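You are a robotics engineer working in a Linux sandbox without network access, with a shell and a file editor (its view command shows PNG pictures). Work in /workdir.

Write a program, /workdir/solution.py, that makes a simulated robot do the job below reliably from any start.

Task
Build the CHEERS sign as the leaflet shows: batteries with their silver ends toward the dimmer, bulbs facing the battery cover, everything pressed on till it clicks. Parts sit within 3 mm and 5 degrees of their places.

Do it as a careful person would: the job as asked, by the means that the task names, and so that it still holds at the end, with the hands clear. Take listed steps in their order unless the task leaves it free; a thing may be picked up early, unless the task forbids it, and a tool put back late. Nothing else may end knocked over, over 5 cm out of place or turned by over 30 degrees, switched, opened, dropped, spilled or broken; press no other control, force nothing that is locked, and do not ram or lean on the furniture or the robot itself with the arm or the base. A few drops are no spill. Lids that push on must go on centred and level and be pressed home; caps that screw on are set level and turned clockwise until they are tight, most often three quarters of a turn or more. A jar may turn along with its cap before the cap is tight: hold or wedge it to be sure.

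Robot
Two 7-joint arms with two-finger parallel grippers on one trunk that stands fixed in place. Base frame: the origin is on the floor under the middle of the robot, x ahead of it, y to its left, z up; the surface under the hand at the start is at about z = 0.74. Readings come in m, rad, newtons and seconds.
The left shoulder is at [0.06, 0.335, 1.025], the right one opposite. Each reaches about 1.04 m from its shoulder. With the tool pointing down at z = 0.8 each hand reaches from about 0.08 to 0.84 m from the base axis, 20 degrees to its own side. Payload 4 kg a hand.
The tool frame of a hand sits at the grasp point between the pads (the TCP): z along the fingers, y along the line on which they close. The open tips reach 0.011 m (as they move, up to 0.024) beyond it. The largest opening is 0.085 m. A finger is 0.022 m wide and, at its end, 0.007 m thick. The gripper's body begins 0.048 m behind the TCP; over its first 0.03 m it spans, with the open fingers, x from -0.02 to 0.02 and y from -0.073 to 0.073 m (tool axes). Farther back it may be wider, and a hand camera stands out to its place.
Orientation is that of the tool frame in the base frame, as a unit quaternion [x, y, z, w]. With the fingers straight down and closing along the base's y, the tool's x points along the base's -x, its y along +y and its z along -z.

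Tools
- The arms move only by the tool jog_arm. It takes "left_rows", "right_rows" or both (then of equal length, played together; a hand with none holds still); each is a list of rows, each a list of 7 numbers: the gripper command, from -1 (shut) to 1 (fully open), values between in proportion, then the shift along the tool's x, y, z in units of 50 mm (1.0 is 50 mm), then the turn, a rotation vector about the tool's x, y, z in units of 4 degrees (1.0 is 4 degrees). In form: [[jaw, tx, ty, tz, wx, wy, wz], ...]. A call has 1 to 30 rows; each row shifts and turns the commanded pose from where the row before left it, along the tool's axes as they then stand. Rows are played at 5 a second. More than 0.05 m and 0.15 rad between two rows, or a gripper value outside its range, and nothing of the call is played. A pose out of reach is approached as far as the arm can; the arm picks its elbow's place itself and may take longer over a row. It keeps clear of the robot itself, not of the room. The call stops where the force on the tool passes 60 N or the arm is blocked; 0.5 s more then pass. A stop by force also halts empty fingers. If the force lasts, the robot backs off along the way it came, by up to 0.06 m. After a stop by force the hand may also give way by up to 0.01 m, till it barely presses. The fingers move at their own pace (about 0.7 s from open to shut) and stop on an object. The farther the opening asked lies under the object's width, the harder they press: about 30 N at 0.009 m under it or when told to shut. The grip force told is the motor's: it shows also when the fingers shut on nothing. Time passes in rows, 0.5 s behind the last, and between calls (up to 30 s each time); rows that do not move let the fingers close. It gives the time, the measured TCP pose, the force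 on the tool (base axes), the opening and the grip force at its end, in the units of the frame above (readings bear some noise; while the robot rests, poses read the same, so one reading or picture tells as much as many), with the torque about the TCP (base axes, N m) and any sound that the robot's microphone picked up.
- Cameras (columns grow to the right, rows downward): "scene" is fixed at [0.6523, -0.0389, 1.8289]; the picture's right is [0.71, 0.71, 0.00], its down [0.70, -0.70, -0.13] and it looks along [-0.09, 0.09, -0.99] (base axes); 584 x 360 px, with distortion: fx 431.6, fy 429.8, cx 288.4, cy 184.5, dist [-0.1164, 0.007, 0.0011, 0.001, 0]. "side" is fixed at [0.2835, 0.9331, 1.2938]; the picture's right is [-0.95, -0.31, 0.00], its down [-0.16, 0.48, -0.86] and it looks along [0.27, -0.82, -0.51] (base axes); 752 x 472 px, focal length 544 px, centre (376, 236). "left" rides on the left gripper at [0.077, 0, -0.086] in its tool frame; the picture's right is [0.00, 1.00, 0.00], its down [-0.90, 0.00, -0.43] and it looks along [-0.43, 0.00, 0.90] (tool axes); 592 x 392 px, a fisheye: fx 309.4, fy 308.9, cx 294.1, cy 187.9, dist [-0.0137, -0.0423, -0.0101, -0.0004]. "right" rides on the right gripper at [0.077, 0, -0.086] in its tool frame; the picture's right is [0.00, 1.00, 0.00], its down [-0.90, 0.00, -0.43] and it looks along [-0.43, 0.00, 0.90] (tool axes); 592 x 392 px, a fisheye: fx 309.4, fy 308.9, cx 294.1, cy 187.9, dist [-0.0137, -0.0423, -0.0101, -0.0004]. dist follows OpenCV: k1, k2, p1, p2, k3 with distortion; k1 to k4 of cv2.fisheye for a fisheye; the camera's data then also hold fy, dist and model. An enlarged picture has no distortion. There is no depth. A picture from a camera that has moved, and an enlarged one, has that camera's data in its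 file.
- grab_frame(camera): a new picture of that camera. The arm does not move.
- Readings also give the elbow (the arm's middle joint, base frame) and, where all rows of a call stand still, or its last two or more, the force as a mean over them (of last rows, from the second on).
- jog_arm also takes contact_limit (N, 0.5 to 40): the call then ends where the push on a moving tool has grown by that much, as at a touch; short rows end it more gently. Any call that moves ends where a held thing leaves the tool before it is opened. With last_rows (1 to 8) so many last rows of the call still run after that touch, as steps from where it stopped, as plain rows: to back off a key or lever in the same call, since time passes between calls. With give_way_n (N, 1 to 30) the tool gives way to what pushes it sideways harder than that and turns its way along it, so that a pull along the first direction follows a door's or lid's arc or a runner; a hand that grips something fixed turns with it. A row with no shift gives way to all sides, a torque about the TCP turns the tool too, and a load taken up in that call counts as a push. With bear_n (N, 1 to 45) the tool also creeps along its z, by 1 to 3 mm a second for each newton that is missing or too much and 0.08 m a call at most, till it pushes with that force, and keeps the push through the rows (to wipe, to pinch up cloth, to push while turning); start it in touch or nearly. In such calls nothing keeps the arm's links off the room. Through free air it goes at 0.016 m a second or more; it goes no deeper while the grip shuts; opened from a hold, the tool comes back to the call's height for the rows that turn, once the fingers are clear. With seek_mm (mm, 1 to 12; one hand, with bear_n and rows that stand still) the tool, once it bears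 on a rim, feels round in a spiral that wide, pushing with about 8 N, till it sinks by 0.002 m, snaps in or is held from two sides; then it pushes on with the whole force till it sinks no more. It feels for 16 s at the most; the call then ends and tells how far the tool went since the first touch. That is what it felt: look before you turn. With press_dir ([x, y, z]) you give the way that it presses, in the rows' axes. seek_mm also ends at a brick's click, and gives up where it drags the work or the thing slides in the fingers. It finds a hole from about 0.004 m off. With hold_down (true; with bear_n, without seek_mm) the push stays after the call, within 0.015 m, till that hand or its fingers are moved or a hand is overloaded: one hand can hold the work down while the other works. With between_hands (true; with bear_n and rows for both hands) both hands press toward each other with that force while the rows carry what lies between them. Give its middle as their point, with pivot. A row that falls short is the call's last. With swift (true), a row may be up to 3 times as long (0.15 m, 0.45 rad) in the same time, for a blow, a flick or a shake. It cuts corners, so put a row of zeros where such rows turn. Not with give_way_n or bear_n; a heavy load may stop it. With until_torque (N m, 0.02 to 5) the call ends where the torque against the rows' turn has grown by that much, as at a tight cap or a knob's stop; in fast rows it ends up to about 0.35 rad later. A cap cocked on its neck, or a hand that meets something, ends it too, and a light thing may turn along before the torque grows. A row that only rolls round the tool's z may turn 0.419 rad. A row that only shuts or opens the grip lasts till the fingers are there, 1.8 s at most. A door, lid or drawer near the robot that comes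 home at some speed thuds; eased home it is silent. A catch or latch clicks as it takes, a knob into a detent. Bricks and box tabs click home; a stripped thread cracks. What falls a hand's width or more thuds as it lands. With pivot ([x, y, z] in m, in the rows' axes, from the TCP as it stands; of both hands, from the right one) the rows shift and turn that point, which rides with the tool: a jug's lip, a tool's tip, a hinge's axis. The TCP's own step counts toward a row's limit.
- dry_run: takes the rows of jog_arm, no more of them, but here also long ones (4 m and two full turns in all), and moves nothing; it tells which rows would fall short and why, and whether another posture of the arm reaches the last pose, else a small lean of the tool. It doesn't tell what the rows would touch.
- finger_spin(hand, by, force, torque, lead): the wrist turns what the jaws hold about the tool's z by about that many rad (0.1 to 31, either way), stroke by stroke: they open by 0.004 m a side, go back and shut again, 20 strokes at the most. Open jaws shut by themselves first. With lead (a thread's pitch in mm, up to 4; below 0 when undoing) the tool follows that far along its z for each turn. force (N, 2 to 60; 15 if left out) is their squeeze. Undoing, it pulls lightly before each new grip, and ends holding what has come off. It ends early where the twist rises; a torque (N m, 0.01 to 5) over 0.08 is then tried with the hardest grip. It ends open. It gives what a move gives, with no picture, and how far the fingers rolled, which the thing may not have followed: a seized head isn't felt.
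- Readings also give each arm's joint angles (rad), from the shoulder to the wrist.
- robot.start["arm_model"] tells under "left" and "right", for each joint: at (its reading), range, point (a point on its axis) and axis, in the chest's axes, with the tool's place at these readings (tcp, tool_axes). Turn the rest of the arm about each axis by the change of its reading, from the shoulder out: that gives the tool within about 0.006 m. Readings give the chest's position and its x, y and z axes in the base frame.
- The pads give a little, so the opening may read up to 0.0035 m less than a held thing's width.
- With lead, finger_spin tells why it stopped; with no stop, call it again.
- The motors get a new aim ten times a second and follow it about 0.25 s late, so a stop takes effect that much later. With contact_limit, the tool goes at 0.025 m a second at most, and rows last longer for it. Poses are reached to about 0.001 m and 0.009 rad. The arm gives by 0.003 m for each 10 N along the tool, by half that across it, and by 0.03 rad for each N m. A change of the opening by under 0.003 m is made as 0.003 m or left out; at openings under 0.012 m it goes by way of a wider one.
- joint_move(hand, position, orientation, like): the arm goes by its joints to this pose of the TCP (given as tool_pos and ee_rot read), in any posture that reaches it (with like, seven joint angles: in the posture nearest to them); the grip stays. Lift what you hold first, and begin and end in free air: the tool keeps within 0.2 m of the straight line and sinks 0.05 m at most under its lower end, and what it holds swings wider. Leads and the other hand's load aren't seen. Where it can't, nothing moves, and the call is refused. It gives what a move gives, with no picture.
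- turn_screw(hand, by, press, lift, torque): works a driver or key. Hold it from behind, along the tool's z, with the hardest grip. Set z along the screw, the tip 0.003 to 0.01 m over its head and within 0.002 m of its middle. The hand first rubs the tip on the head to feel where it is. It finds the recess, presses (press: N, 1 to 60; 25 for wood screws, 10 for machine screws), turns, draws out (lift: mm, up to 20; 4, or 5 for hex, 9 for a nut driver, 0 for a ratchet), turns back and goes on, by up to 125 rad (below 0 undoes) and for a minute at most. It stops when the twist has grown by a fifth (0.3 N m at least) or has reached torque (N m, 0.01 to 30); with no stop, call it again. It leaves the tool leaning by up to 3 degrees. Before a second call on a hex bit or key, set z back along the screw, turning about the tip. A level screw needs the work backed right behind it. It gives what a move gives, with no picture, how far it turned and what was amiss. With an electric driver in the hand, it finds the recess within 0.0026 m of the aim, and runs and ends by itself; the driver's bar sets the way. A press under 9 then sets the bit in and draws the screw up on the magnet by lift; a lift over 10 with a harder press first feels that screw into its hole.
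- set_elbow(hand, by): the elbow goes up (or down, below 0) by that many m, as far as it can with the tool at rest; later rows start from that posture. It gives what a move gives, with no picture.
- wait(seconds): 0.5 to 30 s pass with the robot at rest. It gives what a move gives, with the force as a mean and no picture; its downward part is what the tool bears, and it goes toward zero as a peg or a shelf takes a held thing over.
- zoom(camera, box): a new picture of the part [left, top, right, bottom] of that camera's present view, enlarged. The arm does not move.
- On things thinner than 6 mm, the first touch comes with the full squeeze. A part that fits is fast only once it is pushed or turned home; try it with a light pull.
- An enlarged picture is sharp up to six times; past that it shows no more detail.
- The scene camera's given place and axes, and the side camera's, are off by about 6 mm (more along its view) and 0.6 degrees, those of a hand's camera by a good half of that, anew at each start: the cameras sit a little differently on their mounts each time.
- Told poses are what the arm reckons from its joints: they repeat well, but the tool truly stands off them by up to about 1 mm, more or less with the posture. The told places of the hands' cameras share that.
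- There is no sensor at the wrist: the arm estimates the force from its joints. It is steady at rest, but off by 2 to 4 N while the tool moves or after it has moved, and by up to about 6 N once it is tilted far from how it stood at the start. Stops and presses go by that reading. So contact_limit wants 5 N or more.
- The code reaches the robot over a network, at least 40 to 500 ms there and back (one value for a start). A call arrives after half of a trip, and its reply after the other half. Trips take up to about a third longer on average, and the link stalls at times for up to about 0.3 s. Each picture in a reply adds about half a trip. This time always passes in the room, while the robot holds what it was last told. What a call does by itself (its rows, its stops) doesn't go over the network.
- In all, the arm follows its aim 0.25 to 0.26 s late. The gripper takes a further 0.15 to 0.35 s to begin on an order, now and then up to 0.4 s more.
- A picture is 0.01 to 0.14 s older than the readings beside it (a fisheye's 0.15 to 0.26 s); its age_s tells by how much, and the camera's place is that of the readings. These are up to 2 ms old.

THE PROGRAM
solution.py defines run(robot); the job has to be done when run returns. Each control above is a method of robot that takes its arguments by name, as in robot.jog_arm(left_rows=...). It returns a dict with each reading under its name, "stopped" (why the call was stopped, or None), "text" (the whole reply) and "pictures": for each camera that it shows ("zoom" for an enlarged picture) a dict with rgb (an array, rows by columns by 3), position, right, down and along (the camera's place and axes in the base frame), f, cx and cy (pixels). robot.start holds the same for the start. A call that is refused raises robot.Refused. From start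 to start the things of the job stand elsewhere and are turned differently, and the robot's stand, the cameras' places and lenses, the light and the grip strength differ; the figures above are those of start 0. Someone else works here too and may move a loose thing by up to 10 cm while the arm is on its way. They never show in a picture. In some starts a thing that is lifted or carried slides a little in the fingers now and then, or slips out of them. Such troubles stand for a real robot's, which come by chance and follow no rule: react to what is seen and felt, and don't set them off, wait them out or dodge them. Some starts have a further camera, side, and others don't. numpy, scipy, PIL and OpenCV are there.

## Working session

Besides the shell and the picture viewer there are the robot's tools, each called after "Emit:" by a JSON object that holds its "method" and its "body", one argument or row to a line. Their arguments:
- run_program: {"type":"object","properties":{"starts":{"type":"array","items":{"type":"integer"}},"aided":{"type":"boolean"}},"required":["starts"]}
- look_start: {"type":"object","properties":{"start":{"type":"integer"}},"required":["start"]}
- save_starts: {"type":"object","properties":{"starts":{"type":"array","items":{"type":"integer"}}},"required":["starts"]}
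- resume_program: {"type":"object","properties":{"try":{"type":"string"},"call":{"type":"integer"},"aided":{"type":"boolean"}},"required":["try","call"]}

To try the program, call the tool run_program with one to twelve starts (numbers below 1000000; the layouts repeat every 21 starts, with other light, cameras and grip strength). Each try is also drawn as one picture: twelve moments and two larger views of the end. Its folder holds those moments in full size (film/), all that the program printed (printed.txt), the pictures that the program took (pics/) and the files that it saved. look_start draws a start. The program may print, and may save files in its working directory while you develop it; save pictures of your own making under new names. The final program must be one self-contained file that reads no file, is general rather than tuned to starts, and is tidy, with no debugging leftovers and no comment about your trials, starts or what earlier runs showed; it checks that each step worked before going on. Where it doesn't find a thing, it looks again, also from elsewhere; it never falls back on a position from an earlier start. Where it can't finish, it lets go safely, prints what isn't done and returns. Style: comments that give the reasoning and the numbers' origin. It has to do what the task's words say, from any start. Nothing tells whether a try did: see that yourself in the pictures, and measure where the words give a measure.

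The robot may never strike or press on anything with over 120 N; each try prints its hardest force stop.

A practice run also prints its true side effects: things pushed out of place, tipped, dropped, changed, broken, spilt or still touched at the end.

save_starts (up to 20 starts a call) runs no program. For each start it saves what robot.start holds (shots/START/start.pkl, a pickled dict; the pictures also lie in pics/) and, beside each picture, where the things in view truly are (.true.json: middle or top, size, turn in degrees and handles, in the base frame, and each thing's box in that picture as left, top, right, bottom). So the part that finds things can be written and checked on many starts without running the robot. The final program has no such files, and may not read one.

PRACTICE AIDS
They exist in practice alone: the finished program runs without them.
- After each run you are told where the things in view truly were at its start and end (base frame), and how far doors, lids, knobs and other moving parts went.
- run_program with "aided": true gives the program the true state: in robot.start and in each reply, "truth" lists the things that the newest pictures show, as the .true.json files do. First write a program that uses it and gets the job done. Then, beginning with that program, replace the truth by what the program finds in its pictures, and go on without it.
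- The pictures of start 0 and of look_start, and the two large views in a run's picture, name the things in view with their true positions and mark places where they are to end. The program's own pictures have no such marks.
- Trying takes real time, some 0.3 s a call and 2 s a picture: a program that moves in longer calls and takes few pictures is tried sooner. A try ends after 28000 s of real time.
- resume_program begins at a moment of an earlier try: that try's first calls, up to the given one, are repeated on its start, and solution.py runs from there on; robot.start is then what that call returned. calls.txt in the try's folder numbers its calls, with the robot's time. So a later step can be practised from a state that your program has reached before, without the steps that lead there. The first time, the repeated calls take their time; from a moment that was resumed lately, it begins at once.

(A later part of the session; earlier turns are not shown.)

```bash
cd /workdir && cat src/p5_arm.py src/p6_planner.py
```

```text
# ------------------------------------------------------------------------------------------
# An arm: its geometry, and the robot's controls in terms of poses.
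# ------------------------------------------------------------------------------------------

class Setback(Exception):
    """A step did not work; the job looks again and plans anew."""


class Impasse(Exception):
    """Nothing is left to try."""


@dataclass
class Mount:
    pose: np.ndarray   # a camera's, in the tool's frame


class Arm:
    # The left arm as robot.start["arm_model"] describes it; the right arm is its mirror image.
    SHOULDER = np.array([60.0, 330.0, 1025.0])
    UPPER_ARM = np.array([0.0, 11.8, 420.8])
    FOREARM = np.array([0.0, -13.0, 314.3])
    HAND = 309.5
    # The joints' ranges, less 0.2 rad for jog_arm to work in. The elbow (4th) and the wrist
    # (6th) also stay a little bent, since a straight one can't follow a line.
    LOWEST = np.array([-2.85, -2.0, -2.85, 0.35, -2.85, 0.3, -2.85])
    HIGHEST = np.array([2.85, 2.0, 2.85, 2.33, 2.85, 1.88, 2.85])
    SWIVELS = np.linspace(-1.2, 1.2, 13)   # the third joint's angles that are tried

    def __init__(self, robot, side):
        self.robot, self.side = robot, side
        self.mirror = np.diag([1.0, 1.0 if side == "left" else -1.0, 1.0, 1.0])
        self.shoulder = self.mirror[:3, :3] @ self.SHOULDER
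        self.opening = 85.0    # as last asked for
        self.clicked = False   # whether a click has been heard since this was last cleared
        self.note(robot.start)
        picture = robot.start["pictures"][side]
        camera = shift(*1000 * np.array(picture["position"]))
        camera[:3, :3] = Rotation.from_matrix(np.c_[picture["right"], picture["down"], picture["along"]]).as_matrix()
        self.mount = Mount(inv(self.pose) @ camera)

    def note(self, reply):
        self.pose = shift(*1000 * np.array(reply[f"{self.side}_tool_pos"]))
        self.pose[:3, :3] = Rotation.from_quat(reply[f"{self.side}_ee_rot"]).as_matrix()
        self.joints = np.array(reply[f"{self.side}_joint angles"])
        self.width = 1000 * reply[f"{self.side}_width"]
        self.clicked |= bool(re.search(r"^heard.*(snap|click)", reply.get("text", ""), re.MULTILINE))
        return reply

    def chain(self, joints):
        """For rows of joint angles: the tool's poses, and ten points along the arm's links."""
        q = np.atleast_2d(joints).T
        upper = spin(2, -q[0]) @ spin(1, q[1])
        lower = upper @ spin(2, q[2]) @ spin(1, q[3])
        tools = np.tile(np.eye(4), (q.shape[1], 1, 1))
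        tools[:, :3, :3] = lower @ spin(2, q[4]) @ spin(1, q[5]) @ spin(2, q[6] + np.pi)
        links = np.stack([upper @ self.UPPER_ARM, lower @ self.FOREARM, self.HAND * tools[:, :3, 2]], 1)
        points = self.SHOULDER + np.clip(np.arange(10)[:, None] / 3 - np.arange(3), 0, 1) @ links
        tools[:, :3, 3] = points[:, -1]
        return self.mirror @ tools @ self.mirror, points @ self.mirror[:3, :3]

    def postures(self, tool):
        """Joint angles that give a tool pose, a row for each of SWIVELS; nan where none do."""
        tool, q3 = self.mirror @ tool @ self.mirror, self.SWIVELS
        wrist = tool[:3, 3] - self.HAND * tool[:3, 2] - self.SHOULDER
        (_, a1, l1), (_, a2, l2) = self.UPPER_ARM, self.FOREARM
        # The wrist's distance fixes the elbow, its height the second joint, its bearing the first.
        straight, aside = 2 * l1 * l2, 2 * a1 * l2 * np.sin(q3)
        rest = wrist @ wrist - a1 ** 2 - a2 ** 2 - l1 ** 2 - l2 ** 2 - 2 * a1 * a2 * np.cos(q3)
        with np.errstate(invalid="ignore"):
            q4 = np.arctan2(aside, straight) + np.arccos(rest / np.hypot(straight, aside))
            elbow = spin(2, q3) @ spin(1, q4)
            span = elbow @ self.FOREARM + self.UPPER_ARM
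            q2 = np.arccos(wrist[2] / np.hypot(span[:, 0], span[:, 2])) - np.arctan2(span[:, 0], span[:, 2])
        span = np.einsum("nij,nj->ni", spin(1, q2), span)
        q1 = np.arctan2(span[:, 1], span[:, 0]) - np.arctan2(wrist[1], wrist[0])
        hand = np.swapaxes(spin(2, -q1) @ spin(1, q2) @ elbow, 1, 2) @ tool[:3, :3]
        joints = np.c_[q1, q2, q3, q4, np.arctan2(hand[:, 1, 2], hand[:, 0, 2]),
                       np.arccos(np.clip(hand[:, 2, 2], -1, 1)), np.arctan2(-hand[:, 2, 1], hand[:, 2, 0])]
        joints[~((joints > self.LOWEST) & (joints < self.HIGHEST)).all(1)] = np.nan
        return joints

    def solids(self, whole):
        """What of this arm can block a camera's view: the fingers alone, or all of it."""
        tip = fingertip(self.width)
        boxes = finger_boxes(self.width, tip) + hand_boxes(self.width, tip)[:None if whole else 3]
        solids = [carry(self.pose, block(*box)) for box in boxes]
        if whole:
            points, cube = self.chain(self.joints)[1][0], block(*[(-60, 60)] * 3)
            solids += [np.vstack([a + cube, b + cube]) for a, b in zip(points[:8], points[1:9])]
        return solids

    def play(self, steps, **options):
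        """Rows from steps of three shifts in mm and a turn in degrees, in the tool's axes."""
        rows = [[self.opening / 42.5 - 1, *np.divide(step, (50, 50, 50, 4, 4, 4))] for step in steps]
        return self.note(self.robot.jog_arm(**{f"{self.side}_rows": np.array(rows).tolist()}, **options))

    def jog(self, goal, stride=20.0, **options):
        """Go straight to a pose, from the measured one, in rows of about stride mm."""
        way = untwist(inv(self.pose) @ goal)
        count = int(np.clip(np.ceil(max(norm(way[:3]) / stride, norm(way[3:]) / 5)), 1, 30))
        turned = Rotation.from_rotvec(np.outer(np.arange(count) / -count, way[3:]), degrees=True)
        return self.play(np.c_[turned.apply(way[:3]), np.tile(way[3:], (count, 1))] / count, **options)

    def swing(self, joints):
        """Go to a posture by turning all joints evenly. With a load, joint_move refuses some long
        ways but takes their halves."""
        tool = self.chain(joints)[0][0]
        try:
            return self.note(self.robot.joint_move(
                hand=self.side, position=(tool[:3, 3] / 1000).tolist(),
                orientation=Rotation.from_matrix(tool[:3, :3]).as_quat().tolist(), like=joints.tolist()))
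        except self.robot.Refused:
            if abs(joints - self.joints).max() < 0.3:
                raise
        reply = self.swing((self.joints + joints) / 2)
        return reply if reply["stopped"] else self.swing(joints)

    def set_opening(self, opening):
        self.opening = float(np.clip(opening, 0, 85))
        self.play([np.zeros(6)])

    def press(self, force, **options):
        """Push straight down for 2 s."""
        self.play(np.zeros((10, 6)), bear_n=force, press_dir=(-self.pose[2, :3]).tolist(), **options)


# ------------------------------------------------------------------------------------------
# Planning: how a part is held, by which hand, and where it is put down on the way.
# ------------------------------------------------------------------------------------------

@dataclass(frozen=True)
class Pinch:
    """Two opposite faces of a part that the pads can close on."""
    middle: tuple       # between the pads, in the part's frame
    axis: int           # along which the fingers close
    width: float
    depths: tuple       # how far the tips may reach past the middle, the best first
    cost: float = 0     # of using it rather than the surest one
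    fitting: float = 0  # the tool's greatest slant when fitting the part; 0: only for carrying
    leeway: float = 7   # how far from the middle the pads may then be


def figure_pinches(height, shoulders, spines):
    return [Pinch((0, -0.7, 50), 1, 17.5, (10,), fitting=20),   # bulbs and back
            Pinch((0, 0, 13), 0, 47, (8, 3.5, 1.5)),            # the foot's ends, to stand it up
            Pinch((0, 0, shoulders), 0, 44, (7, 4, 1), 2),
            *[Pinch((x, 0, height / 2), 2, height, (7, 4, 1), 2.5) for x in spines]]


# The holder leaves a gap of 28 for a finger of 22, so a battery goes in with little slant.
PINCHES = {
    **{kind: figure_pinches(76, 58, (0,)) for kind in "CESR"},
    "H": figure_pinches(76, 58, (-14, 14)),
    "shamrock": figure_pinches(72.5, 44, (0,)),
    "battery": [Pinch((0, 0, 0), 1, 14, (5.3, 4, 2.5), fitting=10, leeway=2.5),
                *[Pinch((0, 0, z), 1, 14, (5.3, 4, 2.5), abs(z) / 12) for z in (-16, -8, 8, 16)],
                *[Pinch((0, y, 0.3), 2, 50, (5.3, 3.5, 1.8), 2 + abs(y) / 5) for y in (-5, 0, 5)]],
    "cover": [Pinch((0, 0, 14), 1, 31, (8, 4), fitting=20),
              *[Pinch((x, 0, 14), 1, 31, (8, 4), 1) for x in (-45, 45)]],
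    "knob": [Pinch((0, 0, 10), 1, 22.4, (7, 4, 2), fitting=28)],
}


@lru_cache(maxsize=None)
def gripper_skin(opening, width):
    """Points on the gripper. The fingers are as long as when they have closed to width; the
    hand's boxes are 4 larger all round, which its coarser points need."""
    tip = fingertip(width)
    return np.vstack([skin(*box, 3) for box in finger_boxes(opening, tip)]
                     + [skin(*(np.sort(box) + (-4, 4)), 10) for box in hand_boxes(opening, tip)])


@lru_cache(maxsize=None)
def thing_skin(kind):
    return skin(*BOUNDS[kind], 8)


class Relief:
    """The height of whatever is on the table, on a 1 mm grid, widened by a margin. Since the
    hand comes and goes straight down and up, a pose that is above the relief can be reached."""
    CORNER = np.array([0, -800])

    def __init__(self, things, margin, under=None):
        self.height = np.full((1200, 1800), TABLE_Z, np.float32) if under is None else under.height.copy()
        for thing in things:
            for _, corners in SHAPES[thing.kind]:
                corners = carry(thing.pose, corners)
                hull = cv2.convexHull(np.round(corners[:, :2] - self.CORNER)[:, ::-1].astype(np.int32))
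                left, top = np.maximum(hull.min((0, 1)) - margin - 1, 0)
                right, bottom = np.maximum(hull.max((0, 1)) + margin + 2, 0)
                window = self.height[top:bottom, left:right]
                if window.size:
                    patch = cv2.fillConvexPoly(np.zeros(window.shape, np.uint8), hull - (left, top), 1)
                    window[grown(patch, margin) & (window < corners[:, 2].max())] = corners[:, 2].max()

    def clearance(self, poses, points):
        points = carry(poses, points)
        row, column = np.moveaxis((points[..., :2] - self.CORNER + 0.5).astype(int), -1, 0)
        return (points[..., 2] - self.height[row.clip(0, 1199), column.clip(0, 1799)]).min()


@dataclass
class Grasp:
    arm: Arm
    thing: Thing
    pinch: Pinch
    opening: float       # of the fingers, while they come and go
    tool: np.ndarray     # the tool's pose when it closes
    grip: np.ndarray     # the thing's pose in the tool's frame
    joints: np.ndarray = None   # the posture above it
    cost: float = 0
    skim: float = 1.5    # the tips' least height over what lies below: poses are good to about 1
    trusted: bool = True   # the grip is known well enough for fitting

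    def can_fit(self, seat):
        """The pads must push it in about straight, and near enough to where they were meant to."""
        tool, off_centre = seat @ inv(self.grip), carry(self.grip, np.array(self.pinch.middle, float))[0, 0]
        return (self.trusted and slant(tool) < self.pinch.fitting and abs(tool[2, 1]) < 0.12
                and abs(off_centre) < self.pinch.leeway)

    def can_set_down(self, rest):
        """Beyond about 60 degrees of slant the boxes on the wrist touch the table."""
        tool = rest @ inv(self.grip)
        return slant(tool) < 63 and abs(tool[2, 1]) < 0.3 and carry(tool, self.skin)[:, 2].min() > self.skim

    @property
    def skin(self):
        return gripper_skin(self.opening, self.pinch.width)

    @property
    def laden_skin(self):
        return np.vstack([self.skin, carry(self.grip, thing_skin(self.thing.kind))])


@dataclass
class Move:
    grasp: Grasp
    target: np.ndarray   # the thing's pose at the end
    joints: np.ndarray   # the posture above that
    final: bool          # the target is the thing's seat, not a stop on the table
    cost: float


class Planner:
    # Room left round other things, and between each open pad and the part: ample if it can be had.
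    # The third figure is the greatest cost of a pinch that is allowed: a tight spot is the lesser evil.
    CARE = ((9, 7, 1.9), (4, 5, 1.9), (2, 3.5, 1.9), (4, 5, 9), (2, 3.5, 9), (1, 2.5, 9))
    HOVER = 65    # above a grasp; the tips then clear a standing figure, and the camera sees it
    # The idle arm waits with its hand 260 before its shoulder and 250 over the table.
    PARKED = np.array([0, -0.05, 0, 2.1, 0, 1.09, 0])

    def __init__(self, arms, table):
        self.arms, self.table = arms, table
        # Where something has gone wrong in the present step: grasps, and spots to put a thing down.
        self.spoilt_tools, self.spoilt_spots = [], []

    def aversion(self, tool):
        """A cost that makes a second try differ from the first, and rules out a third alike."""
        alike = sum(norm(tool[:3, 3] - other[:3, 3]) < 15 and np.trace(tool.T[:3, :3] @ other[:3, :3]) > 2.96
                    for other in self.spoilt_tools)   # that trace means 11 degrees
        return 3 * alike if alike < 2 else np.inf

    def other(self, arm):
        return self.arms[1 - self.arms.index(arm)]

    def room(self, arm, joints, idle):
        """The room that postures have to spare, between the links' middle lines and: the other
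        arm, the columns under the shoulders, and the table's ends (a wall may stand 100 beyond)."""
        links, others = arm.chain(joints)[1][:, 2:], self.other(arm).chain(idle)[1][0]
        room = np.minimum(norm(links[:, :, None] - others).min((1, 2)) - 220, links[:, 4:, 0].min(1) - 230)
        if self.table.base:
            room = np.minimum(room, 635 - abs(links[..., 1] - self.table.base.pose[1, 3]).max(1))
        return room

    @staticmethod
    def strain(joints, start):
        """Low for an elbow that is up and bent, a wrist that isn't twisted, and a short way."""
        return (joints[..., 2] ** 2 + 0.3 * joints[..., 4] ** 2 + 3 * np.maximum(0.7 - joints[..., 3], 0)
                + 0.25 * abs(joints - start).max(-1))

    def posture(self, arm, tool, lift=0.0, start=None):
        """The best posture at lift above a tool pose from which the arm can go down to it."""
        if norm(tool[:3, 3] - arm.HAND * tool[:3, 2] - arm.shoulder) > 730:
            return None
        low, high = arm.postures(tool), arm.postures(raised(tool, lift))
        fits = abs(low - high).max(1) < 1
        if fits.any():
            fits &= np.minimum(self.room(arm, low, self.PARKED), self.room(arm, high, self.PARKED)) > 0
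        strain = np.where(fits, self.strain(high, arm.joints if start is None else start), np.inf)
        return high[np.argmin(strain)] if fits.any() else None

    def airspace(self, without=None):
        """The relief that a travelling hand keeps above."""
        return Relief([thing for thing in self.table.things if thing is not without], 14)

    def lift(self, tool, points, airspace):
        return max(self.HOVER, 20 - airspace.clearance(tool, points))

    def way(self, arm, goal, points, airspace):
        """Postures that lead to the goal: straight there if that is free, else with the arm
        raised at the shoulder, else by ever wider detours."""
        ends, up = np.array([arm.joints, goal]), -np.eye(7)[1]
        dice = np.random.default_rng(0)
        detours = [[], *(ends + rise * up for rise in (0.08, 0.16, 0.28)),
                   *(np.clip(ends + 0.25 * up + dice.normal(0, spread, (2, 7)), arm.LOWEST, arm.HIGHEST)
                     for spread in np.linspace(0.05, 0.6, 600))]
        # A start that is already too close may be left, but must not get any worse.
        idle = self.other(arm).joints
        least_height = min(10, airspace.clearance(arm.chain(arm.joints)[0], points) - 1)
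        least_room = min(-25, self.room(arm, arm.joints, idle)[0] - 5)
        for detour in detours:
            way = [arm.joints, *detour, goal]
            path = np.vstack([np.linspace(a, b, 3 + int(abs(b - a).max() / 0.03)) for a, b in zip(way, way[1:])])
            if (self.room(arm, path, idle).min() > least_room
                    and airspace.clearance(arm.chain(path)[0], points[::3]) > least_height):
                return [stop for a, b in zip(way, way[1:]) for stop in self.legs(arm, a, b)]
        raise Setback("there is no free way for the arm")

    def legs(self, arm, start, goal):
        """joint_move takes the even way only if the tool stays near the straight line (200 aside,
        50 under), so a way is halved till it does, with room to spare."""
        places = arm.chain(np.linspace(start, goal, 21))[0][:, :3, 3]
        if (norm(places - np.linspace(places[0], places[-1], 21)).max() < 130
                and places[:, 2].min() > places[[0, -1], 2].min() - 30):
            return [goal]
        return self.legs(arm, start, (start + goal) / 2) + self.legs(arm, (start + goal) / 2, goal)

    def viewpoint(self, arm, point, distance, yaw, look_ahead):
        """A posture from which the hand's camera sees a point: as nearly as can be from the
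        given distance, with the given yaw and that many degrees off the vertical."""
        airspace, wishes = self.airspace(), itertools.product(range(-180, 180, 20), range(-20, 41, 10))
        for more_yaw, more_ahead in sorted(wishes, key=lambda wish: abs(wish[0]) + 2 * abs(wish[1])):
            # The camera sits at (77, 0, -86) and looks 25.5 degrees off the fingers.
            tool = turn("z", yaw + more_yaw) @ turn("y", 25.5 - look_ahead - more_ahead) @ DOWN
            tool = shift(*point) @ tool @ turn("y", -25.5) @ shift(z=-distance) @ turn("y", 25.5) \
                @ shift(-77, 0, 86)
            joints = self.posture(arm, tool)
            if joints is not None and airspace.clearance(tool, gripper_skin(85, 0)) > 25:
                return joints
        return None

    def holds(self, thing, pinches):
        """(cost, pinch, tool pose at the pinch's middle, the thing's pose once it is held) for each way
        of coming at a thing from above. The tool may swing about the closing line, and lean sideways
        a little to reach farther. A thin thing then rights itself; a wide one jams as it lay."""
        for pinch, twin, side in itertools.product(pinches, twins(thing.kind), (1, -1)):
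            across = side * (thing.pose @ twin)[:3, pinch.axis]
            if abs(across[2]) > 0.7 or side < 0 and thing.kind in SYMMETRY:
                continue
            along = np.cross(across, (0, 0, -1)) / norm(across[:2])
            frame = shift(*carry(thing.pose @ twin, np.array(pinch.middle, float))[0])
            frame[:3, :3] = np.c_[along, across, np.cross(along, across)]
            leans = (0,) if thing.kind == "knob" else (0, 6, -6, 11, -11, 16, -16)
            for swing, lean in itertools.product((0, 8, 16, 24, 33, 42, 52), leans):
                leaning = frame @ turn("x", lean)
                held = leaning @ inv(frame) @ thing.pose if pinch.width < 20 else thing.pose
                cost = pinch.cost + (swing / 30) ** 2 + abs(lean) / 3 + 3 * abs(across[2])
                for pitch in {swing, -swing}:
                    yield cost, pinch, leaning @ turn("y", pitch), held

    def grasps(self, thing, pinches, gap, relief, airspace, useful):
        """The grasps that are free and within reach, the best first. useful(grasp) sorts out
        those that are of no use afterwards."""
        found = []
        for cost, pinch, middle, held in sorted(self.holds(thing, pinches), key=lambda hold: hold[0]):
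            if len(found) > 12 and cost > min(grasp.cost for grasp in found) + 2:
                break
            for arm in self.arms:
                if norm(middle[:3, 3] - (arm.HAND + 20) * middle[:3, 2] - arm.shoulder) > 740:
                    continue
                for depth in pinch.depths:
                    tool = middle @ shift(z=depth - fingertip(pinch.width))
                    grasp = Grasp(arm, thing, pinch, min(pinch.width + 2 * gap, 85), tool, inv(tool) @ held,
                                  trusted=not thing.askew)
                    if useful(grasp) and relief.clearance(grasp.tool, grasp.skin) > grasp.skim:
                        lift = self.lift(grasp.tool, grasp.laden_skin, airspace)
                        grasp.joints = self.posture(arm, grasp.tool, lift)
                        if grasp.joints is not None and self.aversion(grasp.tool) < np.inf:
                            grasp.cost = cost + self.aversion(grasp.tool) + self.strain(grasp.joints, arm.joints)
                            found.append(grasp)
                        break
        return sorted(found, key=lambda grasp: grasp.cost)

    def refresh(self, grasp, planned):
        """Carry a grasp over from the pose that it was planned for to the thing's latest one."""
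        thing = grasp.thing
        tool = min((thing.pose @ twin @ inv(planned) @ grasp.tool for twin in twins(thing.kind)),
                   key=lambda tool: norm(untwist(inv(grasp.tool) @ tool)))
        change = untwist(inv(grasp.tool) @ tool)
        relief = Relief(self.table.things, 1)
        if (norm(change[:3]) > 12 or norm(change[3:]) > 8 or relief.clearance(tool, grasp.skin) < 0.5
                or self.posture(grasp.arm, tool) is None):
            raise Setback(f"the {thing.kind} lies otherwise than was thought")
        grasp.tool = tool

    def placings(self, grasp, targets, relief, airspace, final):
        """The moves that bring a grasped thing to some of these poses, the easiest first."""
        moves = []
        for target in targets:
            tool = target @ inv(grasp.grip)
            if relief.clearance(tool, grasp.skin) > grasp.skim:
                lift = self.lift(tool, grasp.laden_skin, airspace)
                joints = self.posture(grasp.arm, tool, lift, grasp.joints)
                if joints is not None:
                    cost = grasp.cost + self.strain(joints, grasp.joints)
                    moves.append(Move(grasp, target, joints, final, cost))
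        return sorted(moves, key=lambda move: move.cost)

    def stops(self, kind, rest, near, airspace):
        """For each free spot before or beside the base, the poses that a thing can take there."""
        base = self.table.base.pose[:3, 3]
        spots = [np.array([x, y]) for x in base[0] + np.arange(-240, 1, 30)
                 for y in base[1] + np.arange(-440, 441, 40) if x > 330]
        spots = [spot for spot in spots if all(norm(spot - other) > 80 for other in self.spoilt_spots[-3:])]
        for spot in sorted(spots, key=lambda spot: norm((spot - (base[0] - 160, near)) * (1.5, 1))):
            poses = [shift(*spot, TABLE_Z) @ turn("z", yaw) @ rest for yaw in range(0, 360, 30)]
            poses = [pose for pose in poses if airspace.clearance(pose, thing_skin(kind)) > -5]
            if poses:
                yield poses

    def surroundings(self, thing, margin):
        """Reliefs of all other things: for the fingers, for travelling, and for fitting (there the
        fingers belong close to the base, and to the neighbours)."""
        others = [other for other in self.table.things if other is not thing]
        return (Relief(others, margin), self.airspace(thing),
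                Relief([other for other in others if other is not self.table.base], 2))

    def route(self, thing, seat, moves, care, around, held=None):
        """The first of so many moves that bring a thing to its seat, or None. With no seat, any
        free spot will do. held is the grasp if the thing is in a hand already."""
        (_, gap, dearest), (others, airspace, on_base) = care, around

        def grasps(pinches, useful):
            if held:
                return [held] if held.pinch in pinches and useful(held) else []
            pinches = [pinch for pinch in pinches if pinch.cost <= dearest]
            return self.grasps(thing, pinches, gap, Relief([thing], 1, others), airspace, useful)

        if moves == 1 and seat is not None:
            found, seats = [], [seat @ twin for twin in twins(thing.kind)]
            for grasp in grasps([pinch for pinch in PINCHES[thing.kind] if pinch.fitting],
                                lambda grasp: grasp.can_fit(seat)):
                if not found or grasp.cost < min(move.cost for move in found):
                    found += self.placings(grasp, seats, on_base, airspace, True)
            return min(found, key=lambda move: move.cost, default=None)
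        # The move before the fitting leaves the thing the way up in which it is fitted. Any other
        # leaves it as it lies, or as it hangs in the hand if that is all that can be done.
        rests = sorted(RESTS[thing.kind], key=lambda rest: -rest[2, :3] @ thing.pose[2, :3])
        if moves == 2:
            rests = RESTS[thing.kind][:1]
        elif not held:
            rests = rests[:1]
        elif seat is None:
            rests += lying(thing.kind, DOWN @ shift(*-held.grip[:3, 3]) @ held.grip)
        near = thing.middle[1] if seat is None else (thing.middle[1] + 2 * seat[1, 3]) / 3
        for rest in rests:
            found = grasps(PINCHES[thing.kind], lambda grasp: grasp.can_set_down(rest))
            for i, grasp in enumerate(found):
                if sum(earlier.arm is grasp.arm for earlier in found[:i]) > 2:
                    continue
                for poses in itertools.islice(self.stops(thing.kind, rest, near, airspace), 40):
                    for move in self.placings(grasp, poses, others, airspace, False)[:4]:
                        there = Thing(thing.kind, move.target)
                        if seat is None or self.route(there, seat, moves - 1, care, around):
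                            return move
        return None

    def onward(self, held, seat):
        """The move for a thing that is in the hand already."""
        goals = [(seat, moves) for moves in (1, 2, 3) if seat is not None] + [(None, 1)]
        for (seat, moves), care in itertools.product(goals, self.CARE[:2]):
            if move := self.route(held.thing, seat, moves, care, self.surroundings(held.thing, care[0]), held):
                return move
        return None

    def plan(self, kind, seat):
        """The next move toward having a thing of this kind on its seat, or None."""
        known = sorted((thing for thing in self.table.loose() if thing.match > Table.LIKELY),
                       key=lambda thing: (thing.match < 0.72, norm(thing.middle - seat[:3, 3])))
        things, counts = [thing for thing in known if thing.kind == kind], (1, 2, 3)
        # What has fallen on the base is in the way, and is cleared off first.
        if fallen := [thing for thing in known if self.table.support(thing) == BASE_TOP]:
            things, counts, seat = fallen, (1,), None
        for care, moves, thing in itertools.product(self.CARE, counts, things):
            if move := self.route(thing, seat, moves, care, self.surroundings(thing, care[0])):
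                return move
        # It is hemmed in: a neighbour has to go.
        for care, thing, other in itertools.product(self.CARE, things, known):
            if other is not thing and norm(other.middle - thing.middle) < 110:
                if move := self.route(other, None, 1, care, self.surroundings(other, care[0])):
                    return move
        return None
```

```bash
cd /workdir && cat src/p7_job.py
```

```text
# ------------------------------------------------------------------------------------------
# The job.
# ------------------------------------------------------------------------------------------

# The leaflet's steps in their order: each part with its seat in the base's frame. A battery's
# z, its silver end, points along the base's x to the dimmer; the figures' -y faces the cover.
STEPS = [*[("battery", shift(*holder, BASE_TOP + 11) @ turn("y", 90)) for holder in HOLDERS],
         ("cover", shift(*HOLDERS[1], BASE_TOP)),
         ("knob", shift(*DIMMER, BASE_TOP)),
         *[(kind, shift(*socket, BASE_TOP))
           for kind, socket in zip(["shamrock", *"CHEERS", "shamrock"], SOCKETS)]]


class Job:
    ZOOM = [134, 10, 454, 330]   # the fisheye's middle: 70 degrees wide, the fingers at the bottom
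    TOUCH = 6                    # N; the force reading wanders by 2 to 4 N in a move
    # How high above its seat a part that is out of line comes to rest: on the holder's dividers,
    # on the holder itself, on the shaft, or (a figure) on the pins.
    RIMS = {"battery": 15, "cover": 19, "knob": 11}

    def __init__(self, robot):
        self.robot = robot
        self.arms = [Arm(robot, side) for side in ("left", "right")]
        self.table = Table(kind for kind, _ in STEPS)
        self.planner = Planner(self.arms, self.table)
        self.held = None      # the grasp, while a thing is in a hand
        self.looks = 0        # since the base was last seen whole
        self.unfound = set()  # kinds that have been looked for in vain

    # ---- Getting about ---------------------------------------------------------------------

    def outline(self, arm):
        """The points of a hand and its load, and the relief that they have to stay above."""
        if self.held and self.held.arm is arm:
            return self.held.laden_skin, self.planner.airspace(self.held.thing)
        return gripper_skin(round(arm.opening), 0), self.planner.airspace()

    def go(self, arm, joints):
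        if abs(arm.joints - joints).max() > 0.02:
            for stop in self.planner.way(arm, joints, *self.outline(arm)):
                reply = arm.swing(stop)
                self.check_hold()
                if reply["stopped"]:
                    raise Setback(reply["stopped"])

    def travel(self, arm, joints):
        """One arm works at a time; the other is parked first."""
        other = self.planner.other(arm)
        if abs(other.joints - Planner.PARKED).max() > 0.2:
            self.go(other, Planner.PARKED)
        self.go(arm, joints)

    def rise(self, arm, at_least=0.0):
        """Straight up, till the hand is above everything near it."""
        points, airspace = self.outline(arm)
        height = max(at_least, 20 - airspace.clearance(arm.pose, points))
        if height > 3:
            arm.jog(raised(arm.pose, min(height, 130)), 12)

    def lower(self, arm, goal, expected=0):
        """Sideways to above a pose, then slowly down till it is reached or something is touched,
        as is expected below the given height. Returns how far above the pose the tool stopped."""
        height = arm.pose[2, 3] - goal[2, 3]
        arm.jog(raised(goal, height), 10)
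        for _ in range(6):
            # A long descent strays by up to 1.5, so it is aimed again shortly before the end.
            stop = 25 if height > 40 else 0
            reply = arm.jog(raised(goal, stop), 2.5, contact_limit=self.TOUCH)
            before, height = height, arm.pose[2, 3] - goal[2, 3]
            # A stray force reading also stops the tool, but doesn't keep it from going on.
            if (height < expected or before - height < 4) if reply["stopped"] else not stop:
                break
        self.check_hold()
        return height

    # ---- Looking ---------------------------------------------------------------------------

    def picture(self, arm):
        arm.note(self.robot.wait(seconds=0.5))   # a picture is up to 0.26 s older than its pose
        self.check_hold()
        picture = self.robot.zoom(camera=arm.side, box=self.ZOOM)["pictures"]["zoom"]
        return View(picture, arm.pose, arm.mount, arm.solids(False) + self.planner.other(arm).solids(True))

    def look(self, arm):
        """Take a picture, and bring the base, the load and the loose things up to date by it."""
        view = self.picture(arm)
        # Glare can also hide the base, so a view doesn't count against one that has just found it.
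        self.looks += 1
        if not self.table.follow_base(view) and self.looks > 3:
            self.rise(arm)
            self.locate_base(arm)
            raise Setback("the base did not look as expected, and has been located anew")
        if self.held:
            self.measure_grip(view)
        self.table.update(view)
        return view

    def visit(self, arm, point, distance, yaw=0, look_ahead=0):
        """Go to where a point is seen, if there is such a place. yaw counts from the wrist's
        easiest position, in which the camera is on the far side of the hand."""
        bearing = heading(np.subtract(point, arm.shoulder))
        joints = self.planner.viewpoint(arm, point, distance, bearing + 180 + yaw, look_ahead)
        if joints is not None:
            self.travel(arm, joints)
        return joints is not None

    def locate_base(self, arm):
        """Find the base from high above, starting with the middle of the space before the robot."""
        for x, y in ((580, 150), (580, 0), (580, 300), (480, 150), (680, 150), (580, -150)):
            if self.visit(arm, (x, y, TABLE_Z), 480, look_ahead=-5):
                view = self.picture(arm)
                if self.table.find_base(view):
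                    self.looks = 0
                    return view
        raise Setback("the base is not to be seen")

    def calibrate(self, arm):
        """A hand's camera sits some 4 mm and 0.4 degrees off its told pose. Views of the base
        from opposite sides, slants and distances tell that error from the base's own place."""
        views, base = [self.locate_base(arm)], self.table.base
        point = base.middle + (0, np.clip(arm.shoulder[1] - base.middle[1], -130, 130), 0)
        for yaw, look_ahead in ((-75, 25), (0, -15), (75, 25)):
            if self.visit(arm, point, 210, yaw, look_ahead):
                views.append(self.picture(arm))
        before = base.pose, arm.mount.pose
        adjust(views, self.table.things, [Freedom(base, shift(*base.middle), (10, 10, 0, 0, 0, 3)),
                                          Freedom(arm.mount, arm.mount.pose, (4, 4, 6, 0.4, 0.4, 0.4))],
               (12, 8, 5, 3, 1.5, 1))
        if min(view.judge(base, self.table.things)[1] for view in views) < Table.LIKELY:
            base.pose, arm.mount.pose = before
            raise Setback("the views of the base don't agree")

    def find_leaflet(self):
        """It is of interest only as the one tall thing near the parts."""
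        arm, base = self.arms[0], self.table.base
        for behind, distance, look_ahead in ((190, 430, -35), (240, 480, -45), (130, 380, -25)):
            views = [self.picture(arm) for side in (-50, 50)
                     if self.visit(arm, base.middle + (behind, side, 0), distance, 0, look_ahead)]
            if leaflet := len(views) == 2 and sighted_leaflet(*views, base):
                return self.table.things.append(leaflet)
        print("No leaflet is to be seen behind the base.")

    def survey(self, round_):
        """Where to look, from how far and with what yaw, to see all of the table. Each further
        round does it from nearer and from other sides."""
        spots = [(140, 0), (140, 340), (-130, 340), (-130, 0), (-130, -340), (140, -340)]
        if round_:
            spots = [(x * (-1) ** row, 440 - 220 * row) for row in range(5) for x in (190, 0, -190)]
        return [(self.table.base.middle + (x, y, 0), 320 if round_ else 400, (0, 60, -60)[round_ % 3])
                for x, y in spots]

    def nearer_first(self, point):
        return sorted(self.arms, key=lambda arm: norm(point - arm.shoulder))

    def inspect(self, point, distance, yaw=0):
        for arm in self.nearer_first(point):
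            if self.visit(arm, point, distance, yaw, look_ahead=-10 if point[0] > 620 else 5):
                return self.look(arm)
        return None

    def identify(self, thing):
        """Look squarely at a figure's face, or down on a battery, to learn which way round it is."""
        standing = thing.kind in FIGURES and abs(thing.pose[2, 1]) < 0.5
        for arm, yaw in itertools.product(self.nearer_first(thing.middle), (0, 180, 30, 210)):
            yaw += heading(thing.pose[:3, 1]) - heading(thing.middle - arm.shoulder)
            if self.visit(arm, thing.middle, 220, yaw, look_ahead=55 * standing):
                self.look(arm)
            if thing.sided or thing not in self.table.things:
                return
        raise Setback(f"it can't be seen which way round the {thing.kind} is")

    def examine(self, kind, place):
        """Look at a place from three sides, to make out a part that may lie there in any pose."""
        for arm in self.nearer_first(place):
            views = [self.look(arm) for yaw, look_ahead in ((-70, 22), (70, 22), (0, -8))
                     if self.visit(arm, place, 230, yaw, look_ahead)]
            if len(views) > 1:
                return self.table.reconstruct(views, kind, place)

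    def search(self, kind, rounds, done):
        """Look for a part till done() holds: round where it was last seen, then everywhere. After
        each stage, whatever has its colour and was not made out is examined."""
        stages = [self.survey(round_) for round_ in range(rounds)]
        if kind in self.table.last_seen:
            point = np.r_[self.table.last_seen.pop(kind)[:2], TABLE_Z]
            stages[:0] = [[(point, 330, 0)], [(point, 380, 80)]]
        for stage in stages:
            self.table.puzzles = []
            for sight in stage:
                self.inspect(*sight)
                if done():
                    return True
            places = [thing.middle for thing in self.table.loose(kind) if thing.match < Table.SURE]
            places += [place for colour, place in self.table.puzzles if colour == COLOURS[kind]]
            for _ in range(3):
                if places:
                    self.examine(kind, places[0])
                    places = [place for place in places if norm(place - places[0]) > 60]
                    if done():
                        return True
        return False

    def take_stock(self):
        """A part whose place isn't known could be knocked over, or have another put on top of it."""
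        for kind in self.table.lacking():
            if kind in self.table.lacking() and kind not in self.unfound:
                if not self.search(kind, 2, lambda: kind not in self.table.lacking()):
                    self.unfound.add(kind)
        self.unfound &= set(self.table.lacking())

    # ---- Holding ---------------------------------------------------------------------------

    def check_hold(self):
        """The fingers close further once a thing has slipped out."""
        grasp = self.held
        if grasp:
            grasp.thing.pose = grasp.arm.pose @ grasp.grip
            if grasp.arm.width < grasp.pinch.width - 8 and not grasp.arm.clicked:
                self.table.forget(grasp.thing)
                self.held = self.table.carried = None
                grasp.arm.set_opening(85)
                raise Setback(f"the {grasp.thing.kind} has slipped out of the fingers")

    def measure_grip(self, view):
        """The pads fix a thing across them, but it can slide down between them, without turning.
        One picture tells such a slide badly, so it is believed only where it fits much better."""
        grasp, things = self.held, self.table.things
        thing, tool = grasp.thing, grasp.arm.pose
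        before, fall, fits = thing.pose, tool[:3, :3] @ (tool[2, :3] * (-1, 0, -1)), []
        for slide in (0, 4, 8, 13, 19, 26):
            thing.pose = shift(*slide * fall) @ before
            frame = shift(*thing.middle - tool[:3, 3]) @ tool
            miss = adjust([view], things, [Freedom(thing, frame, (3, 1, min(slide, 1), 0.3, 0.3, 0.3))],
                          (5, 3, 1.5, 1))
            fits.append((miss * (1.3 if slide else 1), thing.pose))
            if miss < 0.5:
                break
        _, thing.pose = min(fits, key=lambda fit: fit[0])
        grasp.grip = inv(tool) @ thing.pose
        if thing.kind != "knob" and view.judge(thing, things)[1] < Table.LIKELY:   # too pale to judge
            grasp.trusted = False

    def take(self, grasp):
        arm, thing = grasp.arm, grasp.thing
        place, planned = thing.middle, thing.pose
        self.travel(arm, grasp.joints)
        arm.set_opening(max(grasp.opening, 60))   # so that the fingers hide less
        view = self.look(arm)
        # It may have been moved, or have been taken for something else from afar.
        thing = min(self.table.loose(thing.kind), key=lambda it: norm(it.middle - place), default=None)
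        if thing is None or norm(thing.middle - place) > 12:
            raise Setback(f"the {grasp.thing.kind} is not where it was")
        if not thing.examined and min(thing.match, view.judge(thing, self.table.things)[1]) < 0.75:
            thing.match = min(thing.match, 0.75)
            return self.examine(thing.kind, thing.middle)
        grasp.thing = thing
        self.planner.refresh(grasp, planned)
        arm.set_opening(grasp.opening)
        thing.examined = False
        if self.lower(arm, grasp.tool) > 2:
            raise Setback(f"the fingers met something on their way to the {thing.kind}")
        grasp.grip = shift(*(inv(arm.pose) @ grasp.tool)[:3, 3] * (1, 0, 1)) @ grasp.grip
        arm.set_opening(0)
        if abs(arm.width - grasp.pinch.width) > 4.5:
            arm.set_opening(grasp.opening)
            raise Setback(f"the fingers did not close on the {thing.kind} as they should")
        # From here on a touch ends each descent, so the tips may come right down to the table.
        self.held, self.table.carried, grasp.skim, arm.clicked = grasp, thing, -2.5, False
        thing.match, thing.askew = 1, False
        self.rise(arm, Planner.HOVER)
        self.check_hold()

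    def let_go(self):
        grasp, arm = self.held, self.held.arm
        grasp.thing.pose = arm.pose @ grasp.grip
        arm.set_opening(grasp.opening)
        self.held = self.table.carried = None
        self.rise(arm, Planner.HOVER)

    def set_down(self, move):
        grasp, arm = move.grasp, move.grasp.arm
        self.travel(arm, move.joints)
        self.look(arm)
        others, airspace, _ = self.planner.surroundings(grasp.thing, 1)
        if not (self.planner.placings(grasp, [move.target], others, airspace, False)
                and others.clearance(move.target, thing_skin(grasp.thing.kind)) > -5):
            raise Setback("the spot is taken, or the part has slid too far in the fingers")
        # An early touch is either something on that spot or, if it comes again, the table itself
        # under a part that hangs lower than is thought.
        if self.lower(arm, raised(move.target @ inv(grasp.grip), -4), 6) > 9 and grasp.trusted:
            grasp.trusted = False
            raise Setback(f"the {grasp.thing.kind} met something above the table")
        self.let_go()
        grasp.thing.pose = move.target

    def unload(self):
        """Put the load on any free spot, or else gently on whatever is under it."""
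        grasp = self.held
        if move := self.planner.onward(grasp, None):
            return self.set_down(move)
        self.check_hold()
        self.lower(grasp.arm, raised(grasp.arm.pose, TABLE_Z - grasp.thing.bottom))
        self.let_go()

    def fit(self, move, seat):
        """Line the held part up with its seat by pictures that show both, and press it home."""
        grasp, arm, base = move.grasp, move.grasp.arm, self.table.base
        thing, rim = grasp.thing, self.RIMS.get(grasp.thing.kind, 10)
        seat = min((seat @ twin for twin in twins(thing.kind)),
                   key=lambda pose: norm(untwist(inv(base.pose @ pose) @ move.target)[3:]))

        def aim():
            self.look(arm)
            if not grasp.can_fit(base.pose @ seat):
                raise Setback(f"the {thing.kind} has slid too far in the fingers")
            return base.pose @ seat @ inv(grasp.grip)

        self.travel(arm, move.joints)
        self.lower(arm, raised(aim(), rim + 8))
        for attempt in range(3):
            goal = aim()
            height = self.lower(arm, goal, rim + 2)
            # Pushed down on one end, a battery or the cover would only swing in the fingers.
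            if height < (rim - 3 if thing.kind in ("battery", "cover") else rim + 8):
                if not arm.clicked and (height > rim - 3 or attempt):
                    arm.press(25, seek_mm=3 + attempt)
                arm.press(25 + 5 * attempt)
            if arm.clicked:
                self.let_go()
                return self.table.fix(thing, seat)
            self.check_hold()
            arm.jog(raised(arm.pose, max(goal[2, 3] + rim + 8 - arm.pose[2, 3], 5)), 5)
        grasp.trusted = False   # so that it is put down and grasped anew
        raise Setback(f"the {thing.kind} does not click home")

    def confirm(self, thing, arm):
        """A click tells that a part is fast; a picture has to show that it is so in its own place."""
        for yaw in (None, 0, 70, -70):
            view = self.look(arm) if yaw is None else self.inspect(thing.middle, 240, yaw)
            if view:
                middle = thing.middle
                adjust([view], self.table.things, [sliding(thing, 2, 2)], (5, 3, 1.5, 1))
                there = view.judge(thing, self.table.things)[1] > 0.5 and norm(thing.middle - middle) < 3
                self.table.carry_fitted()
                if there:
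                    return
        raise Setback(f"the {thing.kind} has clicked, but is not seen in its place")

    # ---- The steps -------------------------------------------------------------------------

    def persist(self, action, tries):
        """Repeat an action, drawing back after each setback, till it goes through."""
        for left in reversed(range(tries)):
            try:
                return action()
            except (Setback, self.robot.Refused) as setback:
                print(f"Setback: {setback}")
                if not left:
                    raise
                for arm in self.arms:
                    self.rise(arm)

    def build(self, kind, seat):
        """Bring one part to its seat, by as many moves as that takes."""
        planner = self.planner
        planner.spoilt_tools, planner.spoilt_spots = [], []

        def advance():
            for _ in range(12):
                if not self.held:
                    self.take_stock()
                goal = self.table.base.pose @ seat
                if self.held:
                    move = planner.onward(self.held, goal if self.held.thing.kind == kind else None)
                    if move is None:
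                        self.unload()
                    elif move.final:
                        self.fit(move, seat)
                        return move.grasp
                    else:
                        with self.noting(planner.spoilt_spots, move.target[:2, 3]):
                            self.set_down(move)
                elif (move := planner.plan(kind, goal)) is None:
                    if not self.search(kind, 4, lambda: planner.plan(kind, goal)):
                        raise Impasse(f"no {kind} is to be seen where it can be taken")
                elif move.final and not move.grasp.thing.sided:
                    self.identify(move.grasp.thing)
                else:
                    with self.noting(planner.spoilt_tools, move.grasp.tool):
                        self.take(move.grasp)
            raise Setback(f"the {kind} comes no nearer to its place")

        grasp = self.persist(advance, 14)
        self.persist(lambda: self.confirm(grasp.thing, grasp.arm), 3)

    @contextmanager
    def noting(self, spoilt, item):
        """Put an item on a list if there is a setback."""
        try:
            yield
        except (Setback, self.robot.Refused):
            spoilt.append(item)
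            raise

    def prepare(self):
        for arm in reversed(self.arms):
            self.persist(lambda: self.calibrate(arm), 3)
        self.persist(self.find_leaflet, 3)
        for sight in self.survey(0):
            self.persist(lambda: self.inspect(*sight), 3)

    def clear_away(self):
        """Leave nothing in the fingers, and take both hands away."""
        if self.held:
            self.unload()
        for arm in self.arms:
            self.rise(arm)
            self.go(arm, Planner.PARKED)


def run(robot):
    job, to_do = Job(robot), list(STEPS)
    try:
        job.prepare()
        while to_do:
            job.build(*to_do[0])
            to_do.pop(0)
    except (Setback, Impasse, robot.Refused) as reason:
        print(f"Giving up, as {reason}. Not done: " + ", ".join(kind for kind, _ in to_do))
    with suppress(Setback, robot.Refused):
        job.persist(job.clear_away, 3)
```

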